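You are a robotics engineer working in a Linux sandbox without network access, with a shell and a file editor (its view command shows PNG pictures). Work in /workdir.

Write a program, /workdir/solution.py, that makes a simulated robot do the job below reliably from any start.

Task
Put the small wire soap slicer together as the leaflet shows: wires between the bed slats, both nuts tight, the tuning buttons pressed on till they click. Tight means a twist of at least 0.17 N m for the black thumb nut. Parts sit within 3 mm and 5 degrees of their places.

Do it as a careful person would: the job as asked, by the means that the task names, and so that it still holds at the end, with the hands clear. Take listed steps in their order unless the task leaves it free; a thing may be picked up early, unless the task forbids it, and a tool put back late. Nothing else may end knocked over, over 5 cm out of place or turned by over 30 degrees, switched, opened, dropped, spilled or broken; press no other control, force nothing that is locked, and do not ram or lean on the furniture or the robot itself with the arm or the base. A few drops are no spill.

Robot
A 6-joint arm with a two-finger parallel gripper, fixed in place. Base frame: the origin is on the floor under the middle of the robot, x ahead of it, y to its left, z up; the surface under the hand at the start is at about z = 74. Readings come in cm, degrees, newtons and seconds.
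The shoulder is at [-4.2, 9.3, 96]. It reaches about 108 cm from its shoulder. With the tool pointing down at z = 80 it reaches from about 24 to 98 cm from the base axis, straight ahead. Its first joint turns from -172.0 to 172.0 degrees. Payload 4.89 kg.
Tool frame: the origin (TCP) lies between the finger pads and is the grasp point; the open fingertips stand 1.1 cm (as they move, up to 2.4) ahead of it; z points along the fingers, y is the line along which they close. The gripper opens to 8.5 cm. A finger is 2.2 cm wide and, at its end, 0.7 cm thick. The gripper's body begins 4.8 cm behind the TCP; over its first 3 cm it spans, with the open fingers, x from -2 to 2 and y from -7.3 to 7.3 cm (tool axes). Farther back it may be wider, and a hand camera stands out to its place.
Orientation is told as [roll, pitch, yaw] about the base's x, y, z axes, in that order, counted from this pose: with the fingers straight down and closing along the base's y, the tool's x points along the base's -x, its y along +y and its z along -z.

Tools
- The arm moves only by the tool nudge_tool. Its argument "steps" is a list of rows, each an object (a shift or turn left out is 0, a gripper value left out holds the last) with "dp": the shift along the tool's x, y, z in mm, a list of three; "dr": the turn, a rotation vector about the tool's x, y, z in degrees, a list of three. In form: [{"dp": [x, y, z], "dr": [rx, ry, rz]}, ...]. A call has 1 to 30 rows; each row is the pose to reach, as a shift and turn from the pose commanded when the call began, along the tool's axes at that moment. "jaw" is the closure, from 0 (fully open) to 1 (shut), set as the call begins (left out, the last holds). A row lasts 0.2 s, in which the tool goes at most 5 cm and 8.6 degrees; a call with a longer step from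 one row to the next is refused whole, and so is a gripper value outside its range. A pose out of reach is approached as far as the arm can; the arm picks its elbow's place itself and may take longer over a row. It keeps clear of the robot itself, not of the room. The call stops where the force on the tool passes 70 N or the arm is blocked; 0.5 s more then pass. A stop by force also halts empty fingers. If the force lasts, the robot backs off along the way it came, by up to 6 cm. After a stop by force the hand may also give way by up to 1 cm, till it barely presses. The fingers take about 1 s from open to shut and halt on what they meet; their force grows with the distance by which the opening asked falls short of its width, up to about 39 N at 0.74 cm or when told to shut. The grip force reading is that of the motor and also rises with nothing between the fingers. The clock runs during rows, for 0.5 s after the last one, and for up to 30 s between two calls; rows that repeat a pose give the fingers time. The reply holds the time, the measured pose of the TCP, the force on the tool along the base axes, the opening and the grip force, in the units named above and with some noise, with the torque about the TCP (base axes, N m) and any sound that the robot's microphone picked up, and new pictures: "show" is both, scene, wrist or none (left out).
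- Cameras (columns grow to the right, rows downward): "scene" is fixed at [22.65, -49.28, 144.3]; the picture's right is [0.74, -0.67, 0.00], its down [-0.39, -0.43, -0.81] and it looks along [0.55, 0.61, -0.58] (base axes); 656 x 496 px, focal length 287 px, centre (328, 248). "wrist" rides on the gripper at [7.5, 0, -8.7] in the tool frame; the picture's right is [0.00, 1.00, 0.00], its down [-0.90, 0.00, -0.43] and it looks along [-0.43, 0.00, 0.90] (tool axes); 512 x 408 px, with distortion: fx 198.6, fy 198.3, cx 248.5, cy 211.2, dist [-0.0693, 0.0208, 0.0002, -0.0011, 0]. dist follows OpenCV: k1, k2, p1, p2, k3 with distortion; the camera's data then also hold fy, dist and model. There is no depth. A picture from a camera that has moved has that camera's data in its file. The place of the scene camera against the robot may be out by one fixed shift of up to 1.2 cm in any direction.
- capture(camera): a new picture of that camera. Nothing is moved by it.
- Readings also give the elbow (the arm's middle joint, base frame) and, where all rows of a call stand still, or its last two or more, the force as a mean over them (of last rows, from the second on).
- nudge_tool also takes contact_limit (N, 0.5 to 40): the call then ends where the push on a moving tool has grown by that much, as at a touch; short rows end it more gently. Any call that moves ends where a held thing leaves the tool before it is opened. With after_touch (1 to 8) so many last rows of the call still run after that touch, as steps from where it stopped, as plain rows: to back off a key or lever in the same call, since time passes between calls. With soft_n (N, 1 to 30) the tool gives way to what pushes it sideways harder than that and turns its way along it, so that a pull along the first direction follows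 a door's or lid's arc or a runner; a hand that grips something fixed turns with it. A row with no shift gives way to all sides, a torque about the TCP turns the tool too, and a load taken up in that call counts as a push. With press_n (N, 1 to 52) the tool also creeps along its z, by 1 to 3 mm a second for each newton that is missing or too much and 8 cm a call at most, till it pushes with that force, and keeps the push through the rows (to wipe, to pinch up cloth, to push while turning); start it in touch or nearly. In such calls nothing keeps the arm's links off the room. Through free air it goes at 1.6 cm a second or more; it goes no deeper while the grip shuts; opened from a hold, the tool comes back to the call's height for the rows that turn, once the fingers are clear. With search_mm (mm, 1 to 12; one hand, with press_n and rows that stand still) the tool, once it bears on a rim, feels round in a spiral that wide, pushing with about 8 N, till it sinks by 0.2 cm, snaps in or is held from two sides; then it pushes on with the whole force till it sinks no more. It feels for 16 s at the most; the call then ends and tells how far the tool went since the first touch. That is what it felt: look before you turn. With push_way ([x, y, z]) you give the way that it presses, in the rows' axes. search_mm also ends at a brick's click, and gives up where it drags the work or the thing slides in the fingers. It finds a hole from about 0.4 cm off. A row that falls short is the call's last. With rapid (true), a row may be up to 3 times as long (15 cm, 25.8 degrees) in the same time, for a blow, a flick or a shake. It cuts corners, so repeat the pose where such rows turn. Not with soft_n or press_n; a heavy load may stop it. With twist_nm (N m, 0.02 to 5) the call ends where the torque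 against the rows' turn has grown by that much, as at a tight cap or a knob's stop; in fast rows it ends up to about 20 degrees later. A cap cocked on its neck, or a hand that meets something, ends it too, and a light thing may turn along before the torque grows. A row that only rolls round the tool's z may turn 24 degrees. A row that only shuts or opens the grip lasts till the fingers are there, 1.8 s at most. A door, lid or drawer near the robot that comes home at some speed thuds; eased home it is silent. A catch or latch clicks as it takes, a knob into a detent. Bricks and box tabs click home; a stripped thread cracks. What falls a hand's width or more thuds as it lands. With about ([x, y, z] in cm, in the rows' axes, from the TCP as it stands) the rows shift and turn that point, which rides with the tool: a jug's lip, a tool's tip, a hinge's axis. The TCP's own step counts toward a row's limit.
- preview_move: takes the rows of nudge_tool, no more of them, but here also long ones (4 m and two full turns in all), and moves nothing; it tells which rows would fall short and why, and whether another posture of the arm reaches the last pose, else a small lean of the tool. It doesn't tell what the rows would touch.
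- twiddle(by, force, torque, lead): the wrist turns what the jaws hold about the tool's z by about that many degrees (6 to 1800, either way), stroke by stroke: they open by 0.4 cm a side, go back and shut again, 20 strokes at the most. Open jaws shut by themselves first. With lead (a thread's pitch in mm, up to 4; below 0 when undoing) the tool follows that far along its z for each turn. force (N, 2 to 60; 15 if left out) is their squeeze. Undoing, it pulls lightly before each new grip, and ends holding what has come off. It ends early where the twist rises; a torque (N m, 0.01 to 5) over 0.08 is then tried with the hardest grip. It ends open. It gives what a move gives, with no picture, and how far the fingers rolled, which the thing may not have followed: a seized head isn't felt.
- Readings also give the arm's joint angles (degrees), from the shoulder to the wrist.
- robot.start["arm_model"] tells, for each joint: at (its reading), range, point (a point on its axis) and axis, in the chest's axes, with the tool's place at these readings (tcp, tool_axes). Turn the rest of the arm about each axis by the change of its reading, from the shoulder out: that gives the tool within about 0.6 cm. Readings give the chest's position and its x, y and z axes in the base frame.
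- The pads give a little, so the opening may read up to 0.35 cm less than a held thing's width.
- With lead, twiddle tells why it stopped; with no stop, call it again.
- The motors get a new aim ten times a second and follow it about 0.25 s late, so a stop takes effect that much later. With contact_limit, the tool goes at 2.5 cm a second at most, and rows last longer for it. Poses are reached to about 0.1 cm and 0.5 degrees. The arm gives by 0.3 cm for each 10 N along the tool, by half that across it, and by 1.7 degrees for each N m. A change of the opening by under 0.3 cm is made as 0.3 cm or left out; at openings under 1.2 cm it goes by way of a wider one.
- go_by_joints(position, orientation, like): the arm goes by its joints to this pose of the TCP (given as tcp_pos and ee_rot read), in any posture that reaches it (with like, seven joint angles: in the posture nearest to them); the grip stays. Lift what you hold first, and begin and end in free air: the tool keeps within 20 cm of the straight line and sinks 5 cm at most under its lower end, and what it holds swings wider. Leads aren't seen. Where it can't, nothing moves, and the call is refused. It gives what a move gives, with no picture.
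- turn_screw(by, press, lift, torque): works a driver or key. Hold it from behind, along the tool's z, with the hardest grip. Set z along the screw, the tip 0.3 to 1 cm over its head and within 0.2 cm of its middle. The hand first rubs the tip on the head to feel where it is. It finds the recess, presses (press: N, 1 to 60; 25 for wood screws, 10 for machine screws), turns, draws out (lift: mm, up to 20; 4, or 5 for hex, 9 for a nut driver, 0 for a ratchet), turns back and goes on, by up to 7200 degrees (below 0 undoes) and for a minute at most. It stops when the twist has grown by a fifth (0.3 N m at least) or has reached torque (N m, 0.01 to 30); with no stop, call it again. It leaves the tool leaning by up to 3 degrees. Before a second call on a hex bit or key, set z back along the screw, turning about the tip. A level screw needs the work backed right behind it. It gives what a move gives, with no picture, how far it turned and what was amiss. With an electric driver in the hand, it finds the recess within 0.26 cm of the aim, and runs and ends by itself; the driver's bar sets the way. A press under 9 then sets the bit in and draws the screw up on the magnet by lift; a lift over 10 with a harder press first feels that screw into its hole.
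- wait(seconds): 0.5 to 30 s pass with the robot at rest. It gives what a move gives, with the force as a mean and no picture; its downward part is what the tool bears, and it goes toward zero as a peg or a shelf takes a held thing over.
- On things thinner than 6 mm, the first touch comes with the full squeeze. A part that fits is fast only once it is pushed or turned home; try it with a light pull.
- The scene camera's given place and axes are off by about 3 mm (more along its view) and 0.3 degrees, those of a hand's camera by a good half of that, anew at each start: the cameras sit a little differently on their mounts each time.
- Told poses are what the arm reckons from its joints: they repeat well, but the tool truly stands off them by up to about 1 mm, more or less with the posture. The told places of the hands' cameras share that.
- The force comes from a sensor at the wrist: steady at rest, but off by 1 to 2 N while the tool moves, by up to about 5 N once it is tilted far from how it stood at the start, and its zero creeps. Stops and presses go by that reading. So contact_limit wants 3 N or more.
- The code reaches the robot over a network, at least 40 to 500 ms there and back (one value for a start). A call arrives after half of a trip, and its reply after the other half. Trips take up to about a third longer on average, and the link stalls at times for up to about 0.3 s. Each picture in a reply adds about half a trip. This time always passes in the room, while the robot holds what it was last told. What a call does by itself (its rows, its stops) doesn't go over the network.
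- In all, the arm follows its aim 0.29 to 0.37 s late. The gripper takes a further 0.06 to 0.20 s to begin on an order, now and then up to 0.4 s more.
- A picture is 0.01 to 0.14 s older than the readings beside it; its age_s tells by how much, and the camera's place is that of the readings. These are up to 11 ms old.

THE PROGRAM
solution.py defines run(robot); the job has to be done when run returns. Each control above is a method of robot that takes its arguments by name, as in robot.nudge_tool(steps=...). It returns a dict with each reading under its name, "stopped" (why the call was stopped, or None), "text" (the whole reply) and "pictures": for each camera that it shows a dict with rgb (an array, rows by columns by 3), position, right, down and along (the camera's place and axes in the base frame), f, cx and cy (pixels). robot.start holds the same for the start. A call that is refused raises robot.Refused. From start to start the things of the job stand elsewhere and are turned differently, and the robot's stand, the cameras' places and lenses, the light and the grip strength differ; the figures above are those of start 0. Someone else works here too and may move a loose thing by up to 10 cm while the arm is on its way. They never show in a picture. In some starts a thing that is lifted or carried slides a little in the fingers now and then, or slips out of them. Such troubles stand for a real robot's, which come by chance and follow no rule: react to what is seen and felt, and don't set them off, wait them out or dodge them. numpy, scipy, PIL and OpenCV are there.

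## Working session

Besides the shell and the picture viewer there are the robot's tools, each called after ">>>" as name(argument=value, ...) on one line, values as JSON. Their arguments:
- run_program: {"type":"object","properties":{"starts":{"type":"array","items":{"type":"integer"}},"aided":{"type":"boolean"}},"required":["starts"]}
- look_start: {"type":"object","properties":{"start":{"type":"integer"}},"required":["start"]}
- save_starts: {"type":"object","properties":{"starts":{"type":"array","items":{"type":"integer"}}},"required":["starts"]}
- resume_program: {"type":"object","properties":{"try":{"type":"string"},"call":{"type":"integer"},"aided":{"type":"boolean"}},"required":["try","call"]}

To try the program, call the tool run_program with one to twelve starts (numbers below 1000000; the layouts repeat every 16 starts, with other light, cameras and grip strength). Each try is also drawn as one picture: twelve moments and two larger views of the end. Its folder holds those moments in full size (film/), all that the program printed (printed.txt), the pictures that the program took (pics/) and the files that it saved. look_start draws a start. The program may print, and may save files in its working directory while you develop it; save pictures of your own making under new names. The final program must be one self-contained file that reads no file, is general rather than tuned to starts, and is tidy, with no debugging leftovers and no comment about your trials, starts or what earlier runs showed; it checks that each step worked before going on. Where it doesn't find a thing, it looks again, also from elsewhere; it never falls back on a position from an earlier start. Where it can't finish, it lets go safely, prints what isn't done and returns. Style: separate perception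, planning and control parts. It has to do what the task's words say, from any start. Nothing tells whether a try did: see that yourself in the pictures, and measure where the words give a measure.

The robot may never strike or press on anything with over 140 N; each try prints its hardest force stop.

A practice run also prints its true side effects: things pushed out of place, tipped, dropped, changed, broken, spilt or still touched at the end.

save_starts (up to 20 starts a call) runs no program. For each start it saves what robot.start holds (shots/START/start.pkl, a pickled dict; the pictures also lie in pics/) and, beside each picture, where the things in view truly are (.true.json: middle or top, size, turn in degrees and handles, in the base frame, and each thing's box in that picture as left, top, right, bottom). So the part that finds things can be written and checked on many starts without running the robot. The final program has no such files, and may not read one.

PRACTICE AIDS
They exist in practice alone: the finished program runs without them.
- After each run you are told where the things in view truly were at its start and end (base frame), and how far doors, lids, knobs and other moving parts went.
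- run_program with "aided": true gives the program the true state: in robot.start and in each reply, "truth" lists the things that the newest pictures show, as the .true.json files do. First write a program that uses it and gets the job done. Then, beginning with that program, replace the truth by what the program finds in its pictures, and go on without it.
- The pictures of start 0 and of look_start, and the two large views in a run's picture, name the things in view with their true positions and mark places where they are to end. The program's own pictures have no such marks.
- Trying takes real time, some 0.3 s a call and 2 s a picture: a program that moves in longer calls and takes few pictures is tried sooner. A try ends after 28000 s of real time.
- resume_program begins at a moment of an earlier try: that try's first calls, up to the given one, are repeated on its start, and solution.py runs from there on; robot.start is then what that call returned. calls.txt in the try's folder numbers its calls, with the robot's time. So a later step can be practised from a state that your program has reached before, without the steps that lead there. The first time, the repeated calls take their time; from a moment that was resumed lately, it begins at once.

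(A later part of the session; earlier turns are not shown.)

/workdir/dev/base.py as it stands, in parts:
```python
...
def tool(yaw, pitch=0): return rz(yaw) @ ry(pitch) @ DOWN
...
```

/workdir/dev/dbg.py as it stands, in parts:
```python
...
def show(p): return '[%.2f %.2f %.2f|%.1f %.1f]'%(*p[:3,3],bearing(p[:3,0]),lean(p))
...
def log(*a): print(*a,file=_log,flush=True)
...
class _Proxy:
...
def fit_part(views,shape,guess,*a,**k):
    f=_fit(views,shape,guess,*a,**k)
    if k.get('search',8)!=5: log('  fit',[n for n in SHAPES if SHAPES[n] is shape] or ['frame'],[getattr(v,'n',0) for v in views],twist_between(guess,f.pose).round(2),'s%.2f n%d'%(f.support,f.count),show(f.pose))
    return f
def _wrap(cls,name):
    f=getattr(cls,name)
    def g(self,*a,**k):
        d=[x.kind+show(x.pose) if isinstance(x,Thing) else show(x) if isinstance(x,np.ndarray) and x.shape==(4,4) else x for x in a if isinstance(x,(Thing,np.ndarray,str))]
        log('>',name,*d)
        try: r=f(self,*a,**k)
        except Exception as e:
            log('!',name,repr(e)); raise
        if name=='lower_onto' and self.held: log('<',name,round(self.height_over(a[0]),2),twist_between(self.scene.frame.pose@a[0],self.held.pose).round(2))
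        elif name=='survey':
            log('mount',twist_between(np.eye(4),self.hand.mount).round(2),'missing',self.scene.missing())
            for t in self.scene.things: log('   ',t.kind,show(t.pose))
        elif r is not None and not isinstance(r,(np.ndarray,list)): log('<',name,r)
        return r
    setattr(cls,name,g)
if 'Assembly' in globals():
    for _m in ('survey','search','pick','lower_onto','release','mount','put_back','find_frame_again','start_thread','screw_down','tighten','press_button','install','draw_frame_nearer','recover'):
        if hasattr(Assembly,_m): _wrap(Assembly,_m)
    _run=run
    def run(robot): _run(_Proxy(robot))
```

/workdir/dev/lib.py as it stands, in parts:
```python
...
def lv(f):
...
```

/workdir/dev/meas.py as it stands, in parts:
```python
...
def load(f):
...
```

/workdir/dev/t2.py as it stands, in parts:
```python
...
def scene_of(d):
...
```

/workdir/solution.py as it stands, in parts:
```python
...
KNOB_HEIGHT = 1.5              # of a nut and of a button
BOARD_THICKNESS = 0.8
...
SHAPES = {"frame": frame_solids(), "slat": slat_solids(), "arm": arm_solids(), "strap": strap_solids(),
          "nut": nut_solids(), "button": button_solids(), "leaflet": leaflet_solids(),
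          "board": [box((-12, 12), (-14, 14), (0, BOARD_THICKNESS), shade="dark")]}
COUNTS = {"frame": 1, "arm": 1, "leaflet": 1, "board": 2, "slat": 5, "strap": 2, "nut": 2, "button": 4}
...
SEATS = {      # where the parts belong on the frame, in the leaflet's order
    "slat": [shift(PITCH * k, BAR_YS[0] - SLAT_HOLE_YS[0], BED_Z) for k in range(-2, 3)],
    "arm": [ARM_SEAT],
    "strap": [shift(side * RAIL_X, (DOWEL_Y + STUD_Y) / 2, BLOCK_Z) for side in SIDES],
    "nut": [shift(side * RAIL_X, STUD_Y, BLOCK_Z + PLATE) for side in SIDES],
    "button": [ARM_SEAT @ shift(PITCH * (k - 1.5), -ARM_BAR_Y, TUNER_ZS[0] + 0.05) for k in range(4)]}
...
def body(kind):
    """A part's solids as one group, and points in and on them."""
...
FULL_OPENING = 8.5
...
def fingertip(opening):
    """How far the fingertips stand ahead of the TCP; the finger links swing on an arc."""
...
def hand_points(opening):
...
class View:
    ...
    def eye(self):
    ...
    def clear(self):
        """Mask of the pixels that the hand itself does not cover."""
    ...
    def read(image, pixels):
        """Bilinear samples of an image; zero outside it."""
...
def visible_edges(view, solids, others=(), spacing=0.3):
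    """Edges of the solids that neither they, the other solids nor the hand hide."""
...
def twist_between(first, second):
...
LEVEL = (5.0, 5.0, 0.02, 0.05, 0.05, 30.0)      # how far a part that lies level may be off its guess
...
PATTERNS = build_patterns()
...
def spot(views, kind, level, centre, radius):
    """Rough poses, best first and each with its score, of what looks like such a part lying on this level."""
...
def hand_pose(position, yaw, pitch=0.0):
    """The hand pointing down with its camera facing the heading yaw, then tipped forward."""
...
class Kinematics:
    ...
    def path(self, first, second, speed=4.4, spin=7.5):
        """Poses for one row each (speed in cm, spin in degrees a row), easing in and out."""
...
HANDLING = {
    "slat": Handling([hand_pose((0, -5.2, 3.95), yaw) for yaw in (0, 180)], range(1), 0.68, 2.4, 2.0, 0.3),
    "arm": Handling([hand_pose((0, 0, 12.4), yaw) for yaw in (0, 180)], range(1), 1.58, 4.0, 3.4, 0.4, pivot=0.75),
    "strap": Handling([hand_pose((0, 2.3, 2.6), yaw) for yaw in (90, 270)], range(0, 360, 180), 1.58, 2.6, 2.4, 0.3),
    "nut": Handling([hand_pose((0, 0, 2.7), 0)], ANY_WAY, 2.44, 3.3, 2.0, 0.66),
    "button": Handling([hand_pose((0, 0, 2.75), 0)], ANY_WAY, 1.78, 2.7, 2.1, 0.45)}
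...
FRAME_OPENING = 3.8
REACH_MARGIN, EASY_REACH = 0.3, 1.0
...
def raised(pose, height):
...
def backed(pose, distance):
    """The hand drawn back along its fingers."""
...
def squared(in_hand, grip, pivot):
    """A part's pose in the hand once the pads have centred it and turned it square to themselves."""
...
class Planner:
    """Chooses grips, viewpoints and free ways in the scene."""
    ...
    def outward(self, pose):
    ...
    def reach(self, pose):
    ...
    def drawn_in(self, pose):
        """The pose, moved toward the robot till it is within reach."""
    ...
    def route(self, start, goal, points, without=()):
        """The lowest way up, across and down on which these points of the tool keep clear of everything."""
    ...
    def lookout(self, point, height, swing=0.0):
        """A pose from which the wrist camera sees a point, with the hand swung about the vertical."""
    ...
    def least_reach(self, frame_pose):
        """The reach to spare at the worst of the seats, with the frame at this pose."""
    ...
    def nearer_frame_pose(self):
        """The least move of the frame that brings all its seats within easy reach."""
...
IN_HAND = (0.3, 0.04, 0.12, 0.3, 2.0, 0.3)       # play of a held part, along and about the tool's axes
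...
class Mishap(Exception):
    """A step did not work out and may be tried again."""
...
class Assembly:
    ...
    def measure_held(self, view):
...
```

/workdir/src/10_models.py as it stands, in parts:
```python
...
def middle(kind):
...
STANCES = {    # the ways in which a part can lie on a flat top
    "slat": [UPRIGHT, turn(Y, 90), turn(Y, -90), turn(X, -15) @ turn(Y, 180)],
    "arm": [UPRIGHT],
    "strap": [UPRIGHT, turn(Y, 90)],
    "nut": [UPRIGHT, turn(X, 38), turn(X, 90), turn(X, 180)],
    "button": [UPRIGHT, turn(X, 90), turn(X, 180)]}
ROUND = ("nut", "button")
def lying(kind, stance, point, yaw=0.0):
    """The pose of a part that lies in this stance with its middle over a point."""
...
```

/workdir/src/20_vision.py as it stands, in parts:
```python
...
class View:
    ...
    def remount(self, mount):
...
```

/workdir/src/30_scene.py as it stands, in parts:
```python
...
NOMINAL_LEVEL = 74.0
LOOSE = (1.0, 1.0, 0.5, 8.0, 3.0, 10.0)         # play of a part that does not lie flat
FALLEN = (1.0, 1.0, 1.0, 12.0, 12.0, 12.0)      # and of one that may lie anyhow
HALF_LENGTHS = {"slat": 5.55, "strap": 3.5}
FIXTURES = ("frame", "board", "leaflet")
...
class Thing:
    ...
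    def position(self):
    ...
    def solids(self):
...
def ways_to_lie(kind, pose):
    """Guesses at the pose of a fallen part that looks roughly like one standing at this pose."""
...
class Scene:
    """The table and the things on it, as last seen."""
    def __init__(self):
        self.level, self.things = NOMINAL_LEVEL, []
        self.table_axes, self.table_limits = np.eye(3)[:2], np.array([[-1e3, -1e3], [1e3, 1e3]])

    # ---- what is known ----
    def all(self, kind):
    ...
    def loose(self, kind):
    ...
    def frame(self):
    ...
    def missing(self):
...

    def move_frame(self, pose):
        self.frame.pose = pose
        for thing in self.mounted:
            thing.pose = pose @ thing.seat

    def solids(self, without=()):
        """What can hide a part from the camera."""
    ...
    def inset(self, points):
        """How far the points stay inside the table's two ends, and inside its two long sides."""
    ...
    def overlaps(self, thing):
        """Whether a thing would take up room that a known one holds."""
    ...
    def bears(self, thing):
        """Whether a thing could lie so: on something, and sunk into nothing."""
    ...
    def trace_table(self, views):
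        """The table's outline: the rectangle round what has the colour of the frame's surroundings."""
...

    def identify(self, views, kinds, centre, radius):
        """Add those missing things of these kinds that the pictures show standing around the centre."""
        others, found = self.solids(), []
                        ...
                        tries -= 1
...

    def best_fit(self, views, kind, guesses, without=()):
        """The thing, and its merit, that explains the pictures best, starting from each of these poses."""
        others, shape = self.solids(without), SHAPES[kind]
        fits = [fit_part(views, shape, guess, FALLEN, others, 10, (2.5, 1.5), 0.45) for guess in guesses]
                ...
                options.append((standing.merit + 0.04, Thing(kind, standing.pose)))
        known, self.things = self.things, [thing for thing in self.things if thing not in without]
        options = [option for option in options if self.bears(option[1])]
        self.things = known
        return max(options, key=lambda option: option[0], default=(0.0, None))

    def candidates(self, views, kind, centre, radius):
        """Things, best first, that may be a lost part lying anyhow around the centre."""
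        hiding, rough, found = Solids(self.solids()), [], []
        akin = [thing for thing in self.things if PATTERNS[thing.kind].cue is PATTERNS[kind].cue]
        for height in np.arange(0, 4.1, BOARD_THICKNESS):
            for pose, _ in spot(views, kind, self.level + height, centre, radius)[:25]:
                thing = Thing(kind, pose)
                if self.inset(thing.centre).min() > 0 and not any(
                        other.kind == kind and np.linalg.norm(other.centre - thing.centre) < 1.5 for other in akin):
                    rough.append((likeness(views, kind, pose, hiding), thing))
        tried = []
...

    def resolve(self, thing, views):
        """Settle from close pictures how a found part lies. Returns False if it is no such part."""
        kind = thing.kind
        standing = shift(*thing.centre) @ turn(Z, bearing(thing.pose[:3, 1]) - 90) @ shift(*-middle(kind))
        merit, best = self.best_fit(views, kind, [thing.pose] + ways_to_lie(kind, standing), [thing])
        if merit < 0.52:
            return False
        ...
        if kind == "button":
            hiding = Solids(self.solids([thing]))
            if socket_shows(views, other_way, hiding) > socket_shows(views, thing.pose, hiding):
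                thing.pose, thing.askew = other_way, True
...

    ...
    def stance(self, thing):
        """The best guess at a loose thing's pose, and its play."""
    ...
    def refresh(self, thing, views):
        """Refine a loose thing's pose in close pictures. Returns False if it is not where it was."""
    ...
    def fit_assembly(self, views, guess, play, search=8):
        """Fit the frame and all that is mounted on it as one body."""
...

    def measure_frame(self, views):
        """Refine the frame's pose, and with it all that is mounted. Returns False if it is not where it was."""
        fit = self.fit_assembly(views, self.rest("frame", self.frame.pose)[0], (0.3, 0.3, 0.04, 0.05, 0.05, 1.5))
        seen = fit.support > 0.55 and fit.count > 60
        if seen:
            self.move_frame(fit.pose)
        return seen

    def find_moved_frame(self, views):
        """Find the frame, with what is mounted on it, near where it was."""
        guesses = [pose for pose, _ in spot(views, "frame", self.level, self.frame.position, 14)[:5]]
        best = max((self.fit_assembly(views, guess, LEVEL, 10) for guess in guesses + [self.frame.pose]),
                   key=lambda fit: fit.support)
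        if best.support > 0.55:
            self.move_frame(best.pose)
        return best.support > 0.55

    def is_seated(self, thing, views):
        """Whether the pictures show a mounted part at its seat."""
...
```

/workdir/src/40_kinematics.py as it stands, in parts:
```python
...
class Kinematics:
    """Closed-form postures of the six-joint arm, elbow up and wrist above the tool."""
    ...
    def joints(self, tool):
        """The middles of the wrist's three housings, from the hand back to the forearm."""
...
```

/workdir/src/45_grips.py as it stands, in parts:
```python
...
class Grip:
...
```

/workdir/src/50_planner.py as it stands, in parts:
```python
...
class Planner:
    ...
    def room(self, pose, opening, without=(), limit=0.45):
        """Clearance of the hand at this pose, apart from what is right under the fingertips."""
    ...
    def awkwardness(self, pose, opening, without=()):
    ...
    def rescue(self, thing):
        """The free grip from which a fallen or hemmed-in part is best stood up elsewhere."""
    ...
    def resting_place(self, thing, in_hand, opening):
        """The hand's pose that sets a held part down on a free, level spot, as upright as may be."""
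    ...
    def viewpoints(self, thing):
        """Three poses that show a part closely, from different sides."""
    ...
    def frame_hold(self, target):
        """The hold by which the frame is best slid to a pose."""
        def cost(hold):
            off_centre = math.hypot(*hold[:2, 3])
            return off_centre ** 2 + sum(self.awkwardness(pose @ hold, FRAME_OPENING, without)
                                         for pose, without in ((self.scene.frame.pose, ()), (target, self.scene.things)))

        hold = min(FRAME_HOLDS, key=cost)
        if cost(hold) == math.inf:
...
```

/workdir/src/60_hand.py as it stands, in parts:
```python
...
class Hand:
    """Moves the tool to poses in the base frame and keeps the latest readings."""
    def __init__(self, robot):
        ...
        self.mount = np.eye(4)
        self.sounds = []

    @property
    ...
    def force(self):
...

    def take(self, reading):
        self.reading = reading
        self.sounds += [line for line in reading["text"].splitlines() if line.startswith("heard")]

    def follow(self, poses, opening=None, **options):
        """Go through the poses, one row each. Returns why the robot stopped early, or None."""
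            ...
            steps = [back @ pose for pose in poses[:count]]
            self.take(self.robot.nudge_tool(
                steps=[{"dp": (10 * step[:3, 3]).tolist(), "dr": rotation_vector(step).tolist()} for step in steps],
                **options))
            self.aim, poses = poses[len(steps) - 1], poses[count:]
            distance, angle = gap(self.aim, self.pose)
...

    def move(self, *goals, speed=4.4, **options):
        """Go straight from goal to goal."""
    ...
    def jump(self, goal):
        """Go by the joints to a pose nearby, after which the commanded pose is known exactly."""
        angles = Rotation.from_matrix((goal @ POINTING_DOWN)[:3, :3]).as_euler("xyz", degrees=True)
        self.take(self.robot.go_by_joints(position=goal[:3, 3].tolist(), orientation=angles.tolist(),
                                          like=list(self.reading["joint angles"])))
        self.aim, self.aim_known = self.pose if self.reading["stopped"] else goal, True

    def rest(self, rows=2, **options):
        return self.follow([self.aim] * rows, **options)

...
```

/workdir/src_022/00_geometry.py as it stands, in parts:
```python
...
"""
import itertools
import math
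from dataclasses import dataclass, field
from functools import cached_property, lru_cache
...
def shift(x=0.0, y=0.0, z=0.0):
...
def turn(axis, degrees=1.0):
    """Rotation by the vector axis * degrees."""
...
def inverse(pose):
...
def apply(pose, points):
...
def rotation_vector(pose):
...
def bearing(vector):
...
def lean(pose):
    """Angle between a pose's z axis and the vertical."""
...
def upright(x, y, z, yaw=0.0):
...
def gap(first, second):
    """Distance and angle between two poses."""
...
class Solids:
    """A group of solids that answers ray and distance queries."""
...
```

```bash
cd /workdir && python - <<'E'
s=open('src/30_scene.py').read()
s=s.replace('''        self.level, self.things = NOMINAL_LEVEL, []
''','''        self.level, self.things = NOMINAL_LEVEL, []
        self.last_seen, self.vacated = {}, {kind: [] for kind in SEATS}
''')
s=s.replace('''    def move_frame(self, pose):
''','''    def forget(self, thing):
        self.things.remove(thing)
        self.last_seen[thing.kind] = thing.centre

    def move_frame(self, pose):
''')
a=s.index("    def identify(self"); b=s.index("    def best_fit(self")
s=s[:a]+'''    def standing(self, views, kinds, centre, radius):
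        """Things of these kinds, best first, that seem to stand on free ground around the centre."""
        others, found = self.solids(), []
        for kind in kinds:
            level = self.level + (0 if kind in FIXTURES else BOARD_THICKNESS)
            tries = 2 * (COUNTS[kind] - len(self.all(kind))) + (1 if kind in FIXTURES else 4)
            for pose, score in spot(views, kind, level, centre, radius):
                guess, play = self.rest(kind, pose)
                if tries and self.inset(pose[:3, 3]).min() > 0 and not self.overlaps(Thing(kind, guess)):
                    if any(len(visible_edges(view, Thing(kind, guess).solids, others).points) > 8 for view in views):
                        tries -= 1
                        fit = fit_part(views, SHAPES[kind], guess, play, others, search=5)
                        if fit.merit > 0.5:
                            found.append((fit.merit + 0.5 * score, Thing(kind, fit.pose)))
        return [thing for _, thing in sorted(found, key=lambda item: -item[0])]

    def identify(self, views, kinds, centre, radius):
        """Add those missing things of these kinds that the pictures show standing around the centre."""
        for thing in self.standing(views, kinds, centre, radius):
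            if thing.kind in self.missing() and not self.overlaps(thing):
                self.things.append(thing)

'''+s[b:]
s=s.replace('''        akin = [thing for thing in self.things if PATTERNS[thing.kind].cue is PATTERNS[kind].cue]
''','')
s=s.replace('''                if self.inset(thing.centre).min() > 0 and not any(
                        other.kind == kind and np.linalg.norm(other.centre - thing.centre) < 1.5 for other in akin):
''','''                if self.inset(thing.centre).min() > 0 and all(
                        np.linalg.norm(other.centre - thing.centre) > 1.5 for other in self.all(kind)):
''')
s=s.replace('''        seen = fit.support > 0.55 and fit.count > 60
        if seen:
            self.move_frame(fit.pose)
        return seen
''','''        return self.accept_frame(fit)
''')
s=s.replace('''        best = max((self.fit_assembly(views, guess, LEVEL, 10) for guess in guesses + [self.frame.pose]),
                   key=lambda fit: fit.support)
        if best.support > 0.55:
            self.move_frame(best.pose)
        return best.support > 0.55
''','''        fits = [self.fit_assembly(views, guess, LEVEL, 10) for guess in guesses + [self.frame.pose]]
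        return self.accept_frame(max(fits, key=lambda fit: fit.merit))
''')
s=s.replace('''    def measure_frame(self, views):
''','''    def accept_frame(self, fit):
        sure = fit.support > 0.55 and fit.count > 60
        if sure:
            self.move_frame(fit.pose)
        return sure

    def measure_frame(self, views):
''')
s=s.replace('''    def is_seated(self''','''    def measure_held(self, thing, in_hand, view):
        """A held part's pose in the hand, also if it has slid down the pads; None if it is not found there."""
        axes, fits = np.abs(in_hand[:3, :3]), []
        for slide, play, search in ((0.0, IN_HAND, 8), (0.6, SLID, 14)):
            fits.append(fit_part([view], SHAPES[thing.kind], view.tool @ shift(z=slide) @ in_hand,
                                 np.concatenate([play[:3] @ axes, play[3:] @ axes]), self.solids([thing]), search))
        best = fits[1] if fits[1].merit > fits[0].merit + 0.12 else fits[0]
        return inverse(view.tool) @ best.pose if best.support > 0.45 else None

    def is_seated(self''')
s=s.replace('''HALF_LENGTHS =''','''IN_HAND = (0.3, 0.04, 0.12, 0.3, 2.0, 0.3)      # of a held part, along and about the tool's axes
SLID = (0.15, 0.04, 0.6, 0.3, 4.0, 0.3)         # and of one that has slid in the fingers
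HALF_LENGTHS =''')
open('src/30_scene.py','w').write(s)

s=open('src/60_hand.py').read()
s=s.replace('''    def take(self, reading):
        self.reading = reading
        self.sounds += [line for line in reading["text"].splitlines() if line.startswith("heard")]
''','''    def call(self, control, **arguments):
        try:
            self.reading = control(**arguments)
        except self.robot.Refused as refusal:
            raise Mishap(f"the robot refused a move ({refusal})") from refusal
        heard = [line for line in self.reading["text"].splitlines() if line.startswith("heard")]
        self.clicks += any("snap" in line or "click" in line for line in heard)
''')
s=s.replace("        self.sounds = []\n","        self.clicks = 0\n")
s=s.replace('''            self.take(self.robot.nudge_tool(
                steps=[{"dp": (10 * step[:3, 3]).tolist(), "dr": rotation_vector(step).tolist()} for step in steps],
                **options))
''','''            rows = [{"dp": (10 * step[:3, 3]).tolist(), "dr": rotation_vector(step).tolist()} for step in steps]
            self.call(self.robot.nudge_tool, steps=rows, **options)
''')
s=s.replace('''        self.take(self.robot.go_by_joints(position=goal[:3, 3].tolist(), orientation=angles.tolist(),
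                                          like=list(self.reading["joint angles"])))
''','''        self.call(self.robot.go_by_joints, position=goal[:3, 3].tolist(), orientation=angles.tolist(),
                  like=list(self.reading["joint angles"]))
''')
s=s.replace('''    def rest(self, rows=2''','''    def touch_down(self, end, height, limit):
        """Sink from this height to a little below a pose, stopping at a touch of so many newtons."""
        return self.follow([raised(end, step) for step in np.arange(height, -0.3, -0.2)], contact_limit=limit)

    def rest(self, rows=2''')
open('src/60_hand.py','w').write(s)
E
cat > src/65_mover.py <<'E'
# ======================================================================================
# Control: moving about, taking and setting down
# ======================================================================================

class Mover:
    """Takes the hand, and what it holds, through the scene."""

    def __init__(self, hand, scene, planner):
        self.hand, self.scene, self.planner = hand, scene, planner
        self.held = self.grip = self.in_hand = None

    def travel(self, goal, opening=None):
        """Go to a pose by a free way; empty fingers take this opening."""
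        hand, opening = self.hand, None if self.held else opening
        points = [hand_points(round(width, 1)) for width in (hand.opening, opening) if width is not None]
        if self.held:
            points.append(apply(self.in_hand, body(self.held.kind)[1]))
        stopped = hand.move(*self.planner.route(hand.aim, goal, np.vstack(points), [self.held]), opening=opening)
        self.check_hold()
        if stopped:
            self.planner.caution += 1.5
            self.withdraw(3.0)
            raise Mishap(f"the arm was stopped on its way ({stopped})")

    def withdraw(self, distance):
        self.hand.move(self.planner.drawn_in(backed(self.hand.aim, distance)), speed=2.0)

    def lose(self, thing, why):
        self.scene.forget(thing)
        raise Mishap(f"the {thing.kind} {why}")

    def check_hold(self):
        if self.held:
            self.held.pose = self.hand.pose @ self.in_hand
            if self.hand.opening < self.grip.width - 0.35:
                thing, self.held = self.held, None
                self.lose(thing, "slipped from the fingers")

    def close_on(self, grip):
        """Go in along the fingers and shut them. Returns whether they hold; if not, they back out."""
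        hand, start = self.hand, self.hand.aim
        hand.move(backed(grip.pose, 2.0), speed=2.0)
        stopped = hand.follow([backed(grip.pose, distance) for distance in np.linspace(1.6, 0, 5)], contact_limit=6)
        if gap(hand.pose, grip.pose)[0] < 0.45:
            if stopped:
                hand.jump(backed(hand.pose, 0.1))
            hand.rest(3, opening=0.0)
            if abs(hand.opening - grip.width) < 0.3:
                return True
            hand.rest(3, opening=max(grip.opening, hand.opening + 0.6))
        hand.move(start, speed=2.0)
        return False

    def take(self, thing, grip):
        """Grip a part from just behind the grip, and lift it."""
        if not self.close_on(grip):
            self.lose(thing, "was not between the fingers")
        if not thing.askew:
            self.scene.vacated[thing.kind].append(thing.pose)
        self.held, self.grip, self.in_hand = thing, grip, inverse(self.hand.pose) @ thing.pose
        self.hand.move(self.planner.drawn_in(backed(self.hand.aim, 2.5)), speed=1.5)
        self.check_hold()

    def release(self):
        self.hand.rest(3, opening=self.grip.opening)
        self.held = None
        self.withdraw(3.5)

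    def set_down(self):
        """Stand the held part on a free spot; how it then lies has to be seen anew."""
        thing = self.held
        end = self.planner.resting_place(thing, self.in_hand, self.grip.opening)
        self.travel(raised(end, 2.5))
        self.hand.touch_down(end, 2.3, 4)
        self.check_hold()
        self.release()
        self.scene.forget(thing)

    def let_go(self):
        """Lower the held part onto whatever is below it, and release it."""
        drop = self.held.points[:, 2].min() - self.scene.level
        self.hand.touch_down(raised(self.hand.aim, -drop), drop, 4)
        self.release()


# ======================================================================================
# Control: looking for things
# ======================================================================================

SURVEY_BEARINGS, LAST_BEARING = (84, 65, 46, 27), 8      # the last one only once the table's end is known
SURVEY_RADII, SURVEY_HEIGHT = (68.0, 58.0, 76.0), 30.0
SEARCH_HEIGHT = 23.0


class Scout:
    """Takes the wrist camera to where it shows what the scene still lacks."""

    def __init__(self, mover):
        self.mover, self.hand, self.scene, self.planner = mover, mover.hand, mover.scene, mover.planner

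    def look_from(self, poses):
        views = []
        for pose in poses:
            self.mover.travel(pose, FULL_OPENING)
            views.append(self.hand.look())
        return views

    def look_around(self, point, height, swings=(-100, 0, 100)):
        return self.look_from(self.planner.lookout(point, height, swing) for swing in swings)

    def sweep(self, bearings, radius=SURVEY_RADII[0]):
        """Pictures along an arc over the table."""
        foot, offset = self.hand.kinematics.base * (1, 1, 0), (radius, 0, self.scene.level + SURVEY_HEIGHT)
        return self.look_from(self.planner.drawn_in(hand_pose(foot + apply(turn(Z, angle), offset), angle))
                              for angle in bearings)

    def survey(self):
        """Find the frame, calibrate the wrist camera on it, and find everything else."""
        scene = self.scene
        for radius in SURVEY_RADII:
            scene.things = []
            views = self.sweep(SURVEY_BEARINGS, radius)
            centre = views[2].tool[:3, 3]
            scene.identify(views, ["frame"], centre, 60)
            if not scene.all("frame"):
                continue
            scene.trace_table(views)
            views += self.sweep([LAST_BEARING], radius)
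            scene.identify(views, ["leaflet", "arm"], centre, 60)
            close = self.look_around(scene.frame.position, 15, (-110, 0, 110))
            others = scene.solids([scene.frame])
            fit = fit_part(close + views, SHAPES["frame"], scene.frame.pose, (2, 2, 1, 0.05, 0.05, 5), others,
                           reaches=(6, 4, 2.5, 1.5, 1.5), calibrate=True)
            if all(fit_part([view], SHAPES["frame"], fit.pose, (0.05,) * 6, others, search=0).support > 0.55
                   for view in (views[2], *close)):
                break
        else:
            raise Mishap("the frame was not found")
        self.hand.mount, scene.level = close[0].mount, fit.pose[2, 3]
        scene.things = [Thing("frame", fit.pose)]
        scene.trace_table(views)
        for kinds in (["leaflet", "board"], ["arm", "slat"], ["strap", "nut", "button"]):
            scene.identify(views, kinds, centre, 60)

    def examine(self, thing):
        """Close pictures of a part from three sides."""
        return self.look_from(self.planner.viewpoints(thing))

    def pick_out(self, views, kind, centre, radius):
        """Look closely at what may be a missing part in these pictures. Returns the part, or None."""
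        scene, rejected = self.scene, []
        for propose in (lambda: scene.standing(views, [kind], centre, radius)[:2],
                        lambda: scene.candidates(views, kind, centre, radius)):
            for thing in propose():
                if all(np.linalg.norm(thing.centre - place) > 0.5 for place in rejected):
                    rejected.append(thing.centre)
                    scene.things.append(thing)
                    try:
                        close = self.examine(thing)
                    finally:
                        scene.things.remove(thing)
                    if scene.resolve(thing, close):
                        scene.things.append(thing)
                        return thing
        return None

    def search(self, kind):
        """Find a missing part, however it lies: round where it was last seen, then all over the table."""
        scene = self.scene
        places = [scene.last_seen[kind]] if kind in scene.last_seen else []
        for place in places + [scene.frame.position] + [board.position for board in scene.all("board")]:
            views = self.look_around(place, SEARCH_HEIGHT)
            if math.dist(place[:2], scene.frame.position[:2]) < 25 and not scene.measure_frame(views):
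                scene.find_moved_frame(views)
            thing = self.pick_out(views, kind, place, 24)
            if thing:
                return thing
        return self.pick_out(self.sweep([*SURVEY_BEARINGS, LAST_BEARING]), kind, scene.frame.position, 60)

    def find_frame_again(self):
        if not self.scene.find_moved_frame(self.look_around(self.scene.frame.position, SEARCH_HEIGHT, (-60, 0, 60))):
            raise Mishap("the frame was lost from sight")


E
cat > src/70_job.py <<'E'
# ======================================================================================
# Control: the job
# ======================================================================================

LOOK_HEIGHT = 4.5                  # behind a grip, for the last look at a part
THREAD_LEAD = 0.1
NUT_TRAVEL = 0.58                  # from where a nut first bears on its stud to where it is tight
TIGHT, TIGHT_AIM = 0.21, 0.26      # N m, with a margin over what the task asks
HARDEST_PRESS = 56.0
ATTEMPTS, MOST_CAUTION = 10, 4.0


def stroke_angles(span):
    return np.linspace(0, span, math.ceil(span / 12) + 1)[1:]


class Assembly:
    """Puts the slicer together, step by step."""

    def __init__(self, robot):
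        self.hand, self.scene = Hand(robot), Scene()
        self.planner = Planner(self.hand.kinematics, self.scene)
        self.mover = Mover(self.hand, self.scene, self.planner)
        self.scout = Scout(self.mover)
        self.free_force, self.doubts = np.zeros(3), []

    # ---- picking up ----

    def pick(self, thing, transfer):
        """Take an upright part by the hold that suits its seat."""
        hand, scene, planner, mover = self.hand, self.scene, self.planner, self.mover
        for _ in range(3):
            grip = planner.grip(thing, transfer.spin, transfer.hold)
            hover = planner.drawn_in(backed(grip.pose, LOOK_HEIGHT))
            views, planned = [], thing.position
            if scene.stance(thing)[1] is LOOSE:
                side = -np.sign(hover[:3, 1] @ planner.outward(hover)) or 1
                mover.travel(planner.drawn_in(raised(hover @ shift(y=6 * side), 3)), grip.opening)
                views.append(hand.look())
            mover.travel(hover, grip.opening)
            views.append(hand.look())
            if not scene.refresh(thing, views):
                mover.lose(thing, "is not where it was")
            if np.linalg.norm(thing.position - planned) < 0.8:
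                break
        thing.pose = thing.pose @ turn(Z, transfer.spin)
        mover.take(thing, planner.grip(thing, 0, transfer.hold))
        mover.in_hand = squared(mover.in_hand, transfer.hold, HANDLING[thing.kind].pivot)

    def stand_up(self, thing):
        """Move a fallen or hemmed-in part to a free spot, turning it toward upright."""
        grip = self.planner.rescue(thing)
        self.mover.travel(backed(grip.pose, 4.0), grip.opening)
        self.mover.take(thing, grip)
        self.mover.set_down()

    def draw_frame_nearer(self):
        """Slide the frame toward the robot till all its seats are within reach."""
        hand, scene, planner, mover = self.hand, self.scene, self.planner, self.mover
        target = planner.nearer_frame_pose()
        hold = planner.frame_hold(target)
        mover.travel(planner.drawn_in(raised(scene.frame.pose @ hold, LOOK_HEIGHT)), FRAME_OPENING)
        if scene.measure_frame([hand.look()]) and mover.close_on(
                Grip(scene.frame.pose @ hold, FRAME_WIDTH, FRAME_OPENING)):
            hand.move(raised(hand.aim, 0.25), raised(target @ hold, 0.25), target @ hold, speed=0.7)
            hand.rest(3, opening=FRAME_OPENING)
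            scene.move_frame(scene.rest("frame", hand.pose @ inverse(hold))[0])
            mover.withdraw(8.0)
            if scene.measure_frame([hand.look()]):
                return
        self.scout.find_frame_again()

    # ---- placing ----

    def line_up(self, seat):
        """Hold the part right over its seat, going by a picture of both. Returns the hand's pose at the seat."""
        hand, scene, mover, thing = self.hand, self.scene, self.mover, self.mover.held
        for _ in range(4):
            planned = scene.frame.pose @ seat @ inverse(mover.in_hand)
            mover.travel(raised(planned, HANDLING[thing.kind].hover))
            view, self.free_force = hand.look(), hand.force
            mover.check_hold()
            in_hand = scene.measure_held(thing, mover.in_hand, view)
            if in_hand is None:
                raise Mishap(f"the {thing.kind} has turned in the fingers")
            mover.in_hand, thing.pose = in_hand, view.tool @ in_hand
            if not scene.measure_frame([view]):
                self.scout.find_frame_again()
                continue
            goal = scene.frame.pose @ seat @ inverse(in_hand)
            if gap(planned, goal)[0] < 0.5 and gap(planned, goal)[1] < 2.5:
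                return goal
        raise Mishap(f"the {thing.kind} could not be lined up with its seat")

    def lower_onto(self, seat):
        """Bring the held part down over its seat till it bears."""
        hand, mover, kind = self.hand, self.mover, self.mover.held.kind
        hand.jump(raised(self.line_up(seat), HANDLING[kind].hover - 0.3))
        miss = (self.scene.frame.pose @ seat - hand.pose @ mover.in_hand)[:3, 3]
        hand.touch_down(shift(*miss) @ hand.aim, HANDLING[kind].hover - 0.7, 8 if kind == "arm" else 5)

    def height_over(self, seat):
        self.mover.check_hold()
        return (inverse(self.scene.frame.pose @ seat) @ self.mover.held.pose)[2, 3]

    def place(self, seat, took=lambda: True):
        """Set the held part into its seat, feeling for the way in where it bears too early."""
        hand, kind = self.hand, self.mover.held.kind

        def entered():
            return self.height_over(seat) < HANDLING[kind].tolerance and took()

        for attempt in range(4):
            self.lower_onto(seat)
            if entered():
                return
            if attempt > 0 or kind in ROUND:
                hand.rest(2, press_n=8, search_mm=3)
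                if entered():
                    return
            hand.jump(raised(hand.pose, 0.8))
        raise Mishap(f"the {kind} does not go into its seat")

    # ---- fastening ----

    def start_thread(self, span):
        """Give the held nut its first turn. Returns whether it then withstands a light pull."""
        hand, in_hand = self.hand, self.mover.in_hand
        stroke = [hand.pose @ in_hand @ turn(Z, -angle) @ inverse(in_hand) for angle in (0, *stroke_angles(span))]
        hand.follow([raised(pose, -0.05) for pose in stroke[1:]])
        pressed = hand.aim
        for lift in (0.3, 0.55):
            hand.follow([raised(pressed, lift)] * 3)
            self.mover.check_hold()
            if self.free_force[2] - hand.force[2] > 1.8:
                hand.follow([pressed])
                return True
        hand.follow([raised(pose, 0.5) for pose in stroke[::-1]] + [raised(stroke[0], 0.1)])
        return False

    def screw_down(self, seat, span):
        """Run a started nut down its stud, stroke by stroke, and tighten it."""
        hand, mover, handling = self.hand, self.mover, HANDLING["nut"]
        nut, stud, turned, twist = mover.held, self.scene.frame.pose @ seat, span, 0.0

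        def pose(angle):
            height = max(0.0, NUT_TRAVEL - THREAD_LEAD * (turned + angle) / 360)
            return raised(stud @ turn(Z, -angle) @ handling.holds[0], height)

        while twist < TIGHT:
            if turned > 1.6 * 360 * NUT_TRAVEL / THREAD_LEAD:
                self.doubts.append("a nut did not draw tight")
                return
            hand.follow([hand.aim] * 2 + hand.kinematics.path(hand.aim, pose(0)), opening=handling.opening)
            if twist > 0.08:
                twist = self.tighten(pose, span)
            else:
                rows = [pose(0)] * 2 + [pose(angle) for angle in stroke_angles(span)]
                twist = 0.1 if hand.follow(rows, opening=0.0, twist_nm=0.1) else 0.0
            if abs(hand.opening - handling.width) > 0.3:
                mover.release()
                mover.lose(nut, "came off its stud")
            turned += span

    def tighten(self, pose, span):
        """Turn a nut on in small steps. Returns the greatest twist that two readings in a row showed."""
        hand, twists = self.hand, [0.0]
        hand.rest(3, opening=0.0)
        for angle in np.arange(2.5, span, 2.5):
            hand.follow([pose(angle)])
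            twists.append(hand.reading["wrist_torque"][2])
            if min(twists[-2:]) > TIGHT_AIM or (angle > 25 and max(twists) < 0.06):
                break
        return max(map(min, zip(twists, twists[1:])))

    def press_button(self, seat, clicks):
        """Press a button with the shut fingertips till there are more clicks than so many."""
        hand = self.hand
        top = self.scene.frame.pose @ seat @ hand_pose((0, 0, KNOB_HEIGHT + fingertip(0)), 0)
        hand.rest(3, opening=0.0)
        hand.jump(raised(top, 1.3))
        hand.touch_down(top, 1.1, 4)
        for _ in range(15):
            if hand.clicks > clicks or hand.force[2] > HARDEST_PRESS:
                break
            hand.follow([raised(hand.aim, -0.25)])
        hand.follow([raised(top, 0.5)])
        self.mover.withdraw(3.0)
        return hand.clicks > clicks

    # ---- the steps ----

    def confirm(self, thing, seat):
        """Check by sight, from other sides if need be, that a released part is at its seat."""
        scene = self.scene
        for look in (lambda: [self.hand.look()], lambda: self.scout.examine(thing)):
            views = look()
            scene.measure_frame(views)
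            thing.pose = scene.frame.pose @ seat
            if scene.is_seated(thing, views):
                return
        self.mover.lose(thing, "is not in its seat")

    def mount(self, thing, seat):
        """Take a part, put it in its seat, fasten it and check it. Returns False if it had to be stood up first."""
        scene, planner, mover, kind = self.scene, self.planner, self.mover, thing.kind
        first, last = planner.stroke(seat, [thing]) if kind == "nut" else (0, 0)
        transfer = planner.transfer(thing, seat @ turn(Z, first), any_spin=kind != "nut")
        if transfer is None:
            self.stand_up(thing)
            return False
        self.pick(thing, transfer)
        seat, clicks = transfer.seat, self.hand.clicks
        if kind == "nut":
            self.place(seat, lambda: self.start_thread(first - last))
            self.screw_down(seat, first - last)
        else:
            self.place(seat)
        mover.release()
        thing.pose = scene.frame.pose @ seat
        if kind == "button" and not self.press_button(seat, clicks):
            self.confirm(thing, seat)
            mover.travel(raised(thing.pose @ transfer.hold, 3.5))
            if not self.press_button(seat, clicks):
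                self.doubts.append("a tuning button did not click")
        if kind in ROUND:
            scene.measure_frame([self.hand.look()])
        else:
            self.confirm(thing, seat)
        thing.seat, thing.pose = seat, scene.frame.pose @ seat
        return True

    def choose(self, kind, seat):
        """The part for a seat: one that had gone astray, else the nearest."""
        scene = self.scene
        found = self.scout.search(kind) if kind in scene.missing() else None
        if not scene.loose(kind):
            raise Mishap(f"no {kind} was found")
        return found or min(scene.loose(kind), key=lambda thing: gap(thing.pose, scene.frame.pose @ seat)[0])

    def install(self, kind, seat):
        """Fill one seat, recovering from whatever goes wrong on the way."""
        scene, planner = self.scene, self.planner
        for _ in range(ATTEMPTS):
            try:
                if self.mover.held:
                    self.mover.set_down()
                if planner.least_reach(scene.frame.pose) < (0.0 if scene.mounted else EASY_REACH):
                    self.draw_frame_nearer()
                elif self.mount(self.choose(kind, seat), seat):
                    return
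            except Mishap as mishap:
                print(f"Trying again: {mishap}.")
                if planner.caution > MOST_CAUTION:
                    break
        raise Mishap(f"the {kind} could not be put in place")

    def inspect(self):
        """Look the finished slicer over; this leaves the hand well above it."""
        scene = self.scene
        views = self.scout.look_around(scene.frame.position, 20)
        scene.measure_frame(views)
        self.doubts += [f"a mounted {thing.kind} was not seen in its seat at the end"
                        for thing in scene.mounted if not scene.is_seated(thing, views)]

    def assemble(self):
        self.scout.survey()
        for kind, seats in SEATS.items():
            for seat in seats:
                self.install(kind, seat)
        self.inspect()

    def stand_back(self):
        """Put down whatever is held and lift the hand clear."""
        for put_down in (self.mover.set_down, self.mover.let_go):
            if self.mover.held:
                with contextlib.suppress(Mishap):
                    put_down()
        with contextlib.suppress(Mishap):
            self.mover.withdraw(max(0.0, self.scene.level + SEARCH_HEIGHT - self.hand.aim[2, 3]))

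    def report(self):
        mounted = [thing.kind for thing in self.scene.mounted]
        undone = [f"{len(seats) - mounted.count(kind)} of {len(seats)} {kind} seats are empty"
                  for kind, seats in SEATS.items() if mounted.count(kind) < len(seats)] + self.doubts
        print("Not done: " + "; ".join(undone) + "." if undone else "The slicer is assembled.")


def run(robot):
    assembly = Assembly(robot)
    try:
        assembly.assemble()
    except Mishap as mishap:
        print(f"Giving up: {mishap}.")
    finally:
        assembly.stand_back()
        assembly.report()
E
python - <<'E'
s=open('/workdir/src/00_geometry.py').read()
s=s.replace("import itertools\n","import contextlib\nimport itertools\n").replace("from dataclasses import dataclass, field","from dataclasses import dataclass")
open('/workdir/src/00_geometry.py','w').write(s)
s=open('/workdir/src/30_scene.py').read()
s=s.replace('''        merit, best = self.best_fit(views, kind, [thing.pose] + ways_to_lie(kind, standing), [thing])
''','''        merit, best = self.best_fit(views, kind, [thing.pose] + ways_to_lie(kind, standing))
''')
s=s.replace('''    def best_fit(self, views, kind, guesses, without=()):''','''    def best_fit(self, views, kind, guesses):''').replace("others, shape = self.solids(without), SHAPES[kind]","others, shape = self.solids(), SHAPES[kind]")
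s=s.replace('''        known, self.things = self.things, [thing for thing in self.things if thing not in without]
        options = [option for option in options if self.bears(option[1])]
        self.things = known
        return max(options, key=lambda option: option[0], default=(0.0, None))
''','''        return max((option for option in options if self.bears(option[1])), key=lambda option: option[0],
                   default=(0.0, None))
''')
s=s.replace('''            hiding = Solids(self.solids([thing]))
            if socket''','''            hiding = Solids(self.solids())
            if socket''')
s=s.replace('''"""Settle from close pictures how a found part lies. Returns False if it is no such part."""''','''"""Settle from close pictures how a candidate lies. Returns False if it is no such part."""''')
open('/workdir/src/30_scene.py','w').write(s)
s=open('/workdir/dev/dbg.py').read()
a=s.index("def _wrap(cls,name):")
s=s[:a]+'''def _wrap(cls,name):
    f=getattr(cls,name)
    def g(self,*a,**k):
        d=[x.kind+show(x.pose) if isinstance(x,Thing) else show(x) if isinstance(x,np.ndarray) and x.shape==(4,4) else x for x in a if isinstance(x,(Thing,np.ndarray,str))]
        log('>',name,*d)
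        try: r=f(self,*a,**k)
        except Exception as e:
            log('!',name,repr(e)); raise
        if name=='lower_onto' and self.mover.held: log('<',name,round(self.height_over(a[0]),2),twist_between(self.scene.frame.pose@a[0],self.mover.held.pose).round(2))
        elif name=='survey':
            log('mount',twist_between(np.eye(4),self.hand.mount).round(2),'missing',self.scene.missing())
            for t in self.scene.things: log('   ',t.kind,show(t.pose))
            log('table',bearing(self.scene.table_axes[0]),self.scene.table_limits.T.round(1).tolist())
        elif name in('candidates','standing'): log('<',name,[t.kind+show(t.pose) for t in r])
        elif name=='resolve': log('<',name,r,show(a[0].pose),a[0].askew)
        elif name=='best_fit': log('<',name,round(r[0],2),r[1] and show(r[1].pose))
        elif name=='rescue': log('<',name,show(r.pose),r.width,'part in hand',twist_between(r.pose,a[0].pose).round(2))
        elif name=='resting_place': log('<',name,show(r),'part',show(r@a[1]))
        elif isinstance(r,Thing): log('<',name,show(r.pose))
        elif r is not None and not isinstance(r,(np.ndarray,list)): log('<',name,r)
        return r
    setattr(cls,name,g)
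for _c in (Assembly,Mover,Scout,Scene,Planner):
    for _m in ('survey','search','pick','lower_onto','release','mount','set_down','stand_up','find_frame_again','start_thread','screw_down','tighten','press_button','install','draw_frame_nearer','examine','candidates','standing','resolve','best_fit','rescue','resting_place','inspect','let_go'):
        if hasattr(_c,_m): _wrap(_c,_m)
_run=run
def run(robot): _run(_Proxy(robot))
'''
s=s.replace("    if k.get('search',8)!=5: log(","    if k.get('search',a[2] if len(a)>2 else 8) not in(5,10): log(")
open('/workdir/dev/dbg.py','w').write(s)
E
python dev/build.py && python -m pyflakes solution.py; awk 'length>120{print FILENAME": "FNR}' src/*; tail -3 src/60_hand.py
```

```text
src/50_planner.py: 259
        return View(self.reading["pictures"]["wrist"], self.pose, self.opening, self.mount)
python3.13: No module named pyflakes
```

```bash
cd /workdir && python - <<'E'
s=open('/workdir/src/50_planner.py').read()
a=s.index("        def cost(hold):"); b=s.index("        hold = min(FRAME_HOLDS")
s=s[:a]+'''        def cost(hold):
            return (hold[:2, 3] @ hold[:2, 3] + self.awkwardness(self.scene.frame.pose @ hold, FRAME_OPENING)
                    + self.awkwardness(target @ hold, FRAME_OPENING, self.scene.things))

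'''+s[b:]
open('/workdir/src/50_planner.py','w').write(s)
E
cat > dev/t4.py <<'E'
exec(open('/workdir/dev/t2.py').read().split("if __name__")[0])
def setup(d):
    n=int(d[-2:]); sc=scene_of(d); V=[lv(f) for f in sorted(glob.glob(d+'/v*.pkl'))[:5]]; sc.trace_table(V)
    return sc,Planner(Kinematics(pickle.load(open('shots/%d/start.pkl'%(n%16),'rb'))),sc)
if __name__=='__main__':
  sc,pl=setup('runs/023_start56')
  for th in sc.all('strap'):
    t=pl.transfer(th,SEATS['strap'][0]); g=pl.grip(th,t.spin,t.hold); print(show(th.pose),show(g.pose),sc.inset(pl.kinematics.joints(g.pose)),show(pl.drawn_in(backed(g.pose,4.5))))
    print([show(p) for p in pl.route(pl.lookout(sc.frame.position,12),pl.drawn_in(backed(g.pose,4.5)),hand_points(2.6))])
  sc,pl=setup('runs/023_start57'); fr=upright(39.77,51.05,73.72,-162)
  sc.things=[t for t in sc.things if t.kind in('board','leaflet')]+[t for t in sc.all('button') if t.position[0]<14]+[Thing('frame',fr)]+[Thing(k,fr@s,s) for k in('slat','arm','strap','nut') for s in SEATS[k]]
  V=[lv('runs/023_start57/v04%d.pkl'%k) for k in(2,3)]; sc.measure_frame(V)
  th=sc.candidates(V,'button',np.array([30,62,0]),22)[0]
  W=[lv('runs/024_start57/v00%d.pkl'%k) for k in(2,5,7)]
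  for w in W: w.remount(V[0].mount)
  sc.resolve(th,W); sc.things.append(th)
  def trial(th):
    t0=time.time(); g=pl.rescue(th); ih=inverse(g.pose)@th.pose; t1=time.time(); end=pl.resting_place(th,ih,g.opening)
    print(th.kind,'lean %.0f'%lean(th.pose),'-> pick tilt %.0f w%.2f room %.2f'%(180-lean(g.pose),g.width,pl.room(g.pose,g.opening,[th])),'mid in hand',(apply(ih,middle(th.kind))-(0,0,fingertip(g.width))).round(2),'| end tilt %.0f part lean %.0f drop %.2f moved %.0f'%(180-lean(end),lean(end@ih),apply(end@ih,body(th.kind)[1])[:,2].min()-sc.rest(th.kind,end@ih)[0][2,3],gap(end@ih,th.pose)[0]),'%.1fs %.1fs'%(t1-t0,time.time()-t1))
  t0=time.time(); print([show(p) for p in pl.viewpoints(th)],time.time()-t0)
  trial(th); sc.things.remove(th)
  for kind in STANCES:
    for st in STANCES[kind]:
      if kind=='arm': continue
      th=Thing(kind,lying(kind,st,(50,28,sc.level),20),askew=True); sc.things.append(th)
      try: trial(th)
      except Mishap as e: print(kind,lean(st),e)
      sc.things.remove(th)
E
python dev/t4.py
```

```text
[92.400 23.650 73.740 | yaw 21.60 lean 0.00] [91.496 25.845 76.339 | yaw 111.59 lean 178.00] [8.341 4.58 ] [91.385 25.956 80.836 | yaw 111.59 lean 178.00]
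['[52.120 59.710 85.750 | yaw -137.90 lean 180.00]', '[91.385 25.956 85.750 | yaw 111.59 lean 178.00]', '[91.385 25.956 80.836 | yaw 111.59 lean 178.00]']
[87.650 30.750 73.740 | yaw 147.70 lean 0.00] [86.421 28.806 76.340 | yaw -122.30 lean 180.00] [12.614  3.283] [86.421 28.806 80.840 | yaw -122.30 lean 180.00]
['[52.120 59.710 85.750 | yaw -137.90 lean 180.00]', '[86.421 28.806 85.750 | yaw -122.30 lean 180.00]', '[86.421 28.806 80.840 | yaw -122.30 lean 180.00]']
['[43.732 65.358 81.568 | yaw 109.76 lean 180.00]', '[43.732 65.358 89.568 | yaw -130.24 lean 180.00]', '[43.732 65.358 83.568 | yaw -40.24 lean 180.00]'] 0.2308492660522461
button lean 91 -> pick tilt 30 w1.78 room 0.44 mid in hand [ 0.5  0.  -0.1] | end tilt 30 part lean 91 drop 0.00 moved 5 1.1s 0.1s
slat lean 0 -> pick tilt 0 w0.68 room 0.45 mid in hand [-0.   5.2 -0.5] | end tilt 0 part lean 0 drop -0.00 moved 3 0.1s 0.1s
slat lean 90 -> pick tilt 40 w0.68 room 0.41 mid in hand [0.27 5.2  0.54] | end tilt 40 part lean 10 drop 0.00 moved 6 0.1s 0.1s
slat lean 90 -> pick tilt 30 w0.68 room 0.45 mid in hand [-0.87  5.2  -0.2 ] | end tilt 40 part lean 20 drop -0.00 moved 3 0.1s 0.1s
slat lean 165 -> pick tilt 40 w2.60 room 0.45 mid in hand [-0.04 -0.    1.77] | end tilt 30 part lean 95 drop 0.00 moved 5 0.2s 0.1s
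strap lean 0 -> pick tilt 0 w6.98 room 0.22 mid in hand [-0.   0.  -0.1] | end tilt 0 part lean 0 drop 0.00 moved 3 0.4s 0.1s
strap lean 90 -> pick tilt 0 w6.98 room 0.45 mid in hand [-0.  -0.  -0.1] | end tilt 40 part lean 50 drop 0.00 moved 4 0.3s 0.1s
nut lean 0 -> pick tilt 0 w2.44 room 0.45 mid in hand [-0.    0.    0.15] | end tilt 0 part lean 0 drop 0.00 moved 3 1.3s 0.1s
nut lean 38 -> pick tilt 22 w2.44 room 0.45 mid in hand [-0.43 -0.   -0.16] | end tilt 17 part lean 0 drop 0.00 moved 3 1.0s 0.1s
nut lean 90 -> pick tilt 33 w2.44 room 0.45 mid in hand [-0.28 -0.    0.03] | end tilt 40 part lean 20 drop 0.00 moved 3 0.2s 0.1s
nut lean 180 -> pick tilt 0 w2.44 room 0.04 mid in hand [-0.   -0.   -0.35] | end tilt 0 part lean 180 drop 0.00 moved 3 1.5s 0.1s
button lean 0 -> pick tilt 0 w1.78 room 0.26 mid in hand [-0.   0.  -0.1] | end tilt 0 part lean 0 drop 0.00 moved 3 2.6s 0.1s
button lean 90 -> pick tilt 0 w1.50 room 0.40 mid in hand [ 0.   0.  -0.1] | end tilt 0 part lean 90 drop 0.00 moved 4 0.4s 0.1s
button lean 180 -> pick tilt 30 w1.78 room -0.03 mid in hand [-0.5 -0.  -0.1] | end tilt 40 part lean 110 drop 0.02 moved 3 1.9s 0.1s
```

```bash
cd /workdir && grep -n -B3 -A3 "blocked\|stopped on the way" runs/023_start56/log.txt | cut -c1-260 | head -20; grep -n "tcp_pos\|blocked" runs/023_start56/calls.txt | head -5; sed -n 1,3p runs/023_start56/calls.txt | cut -c1-300; grep -n "" runs/023_start56/calls.txt | tail -5 | cut -c1-400; grep "^    board\|^    frame" runs/023_start57/log.txt; cat dev/twall.py | tail -4; python dev/twall.py | tail -3
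```

```text
228-> install strap [10.40 7.30 4.00|0.0 0.0]
229-> mount strap[92.40 23.65 73.74|21.6 0.0] [10.40 7.30 4.00|0.0 0.0]
230-> pick strap[92.40 23.65 73.74|21.6 0.0] [10.40 7.30 4.00|0.0 0.0]
231:    #120 296s nudge22 {'jaw': 0.69} z13.82 F[ 0.   0.7 -0.5] Tz0.02 w2.59 g0 ['the forearm leant on something, up to 29 N', 'stops so far: 1', 'stopped in row 20: the arm was blocked (forearm on something outside); the commanded pose is now the measured on
232-    #121 297s go_by  z13.85 F[-0.2  0.4 -0.3] Tz0.02 w2.59 g0 ['the forearm leant on something, up to 19 N', 'stops so far: 1']
233-    #122 299s nudge3  z16.83 F[ 0.  -0.5 -1.2] Tz0.00 w2.59 g0 ['the forearm leant on something, up to 5 N', 'stops so far: 1']
234:! pick Unreachable('stopped on the way: stopped in row 20: the arm was blocked (forearm on something outside); the commanded pose is now the measured one')
235:! mount Unreachable('stopped on the way: stopped in row 20: the arm was blocked (forearm on something outside); the commanded pose is now the measured one')
236:! install Unreachable('stopped on the way: stopped in row 20: the arm was blocked (forearm on something outside); the commanded pose is now the measured one')
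1 1.4 s nudge_tool
2 3.6 s nudge_tool
3 4.8 s nudge_tool
118:118 289.5 s nudge_tool
119:119 290.6 s nudge_tool
120:120 296.2 s nudge_tool
121:121 297.2 s go_by_joints
122:122 298.7 s nudge_tool
    frame [39.73 51.07 73.72|-162.0 0.0]
    board [62.96 33.23 73.70|135.0 0.1]
    board [16.19 76.52 73.73|141.0 0.0]
u=turn(Z,-45)[:3,0]
for p in((91.55,25.8),(93.25,21.5)):
    tool=hand_pose((*p,88),0); pan=k.posture(tool)[0]; w=tool[:3,3]-k.offset*turn(Z,pan)[:3,1]-k.link*turn(Z,pan)[:3,0]
    print(pan,w,w@u,tool[:3,3]@u)Traceback (most recent call last):
  File "/workdir/dev/twall.py", line 6, in <module>
    (c,wh,a)=cv2.minAreaRect(sc.outline)
                             ^^^^^^^^^^
AttributeError: 'Scene' object has no attribute 'outline'
```

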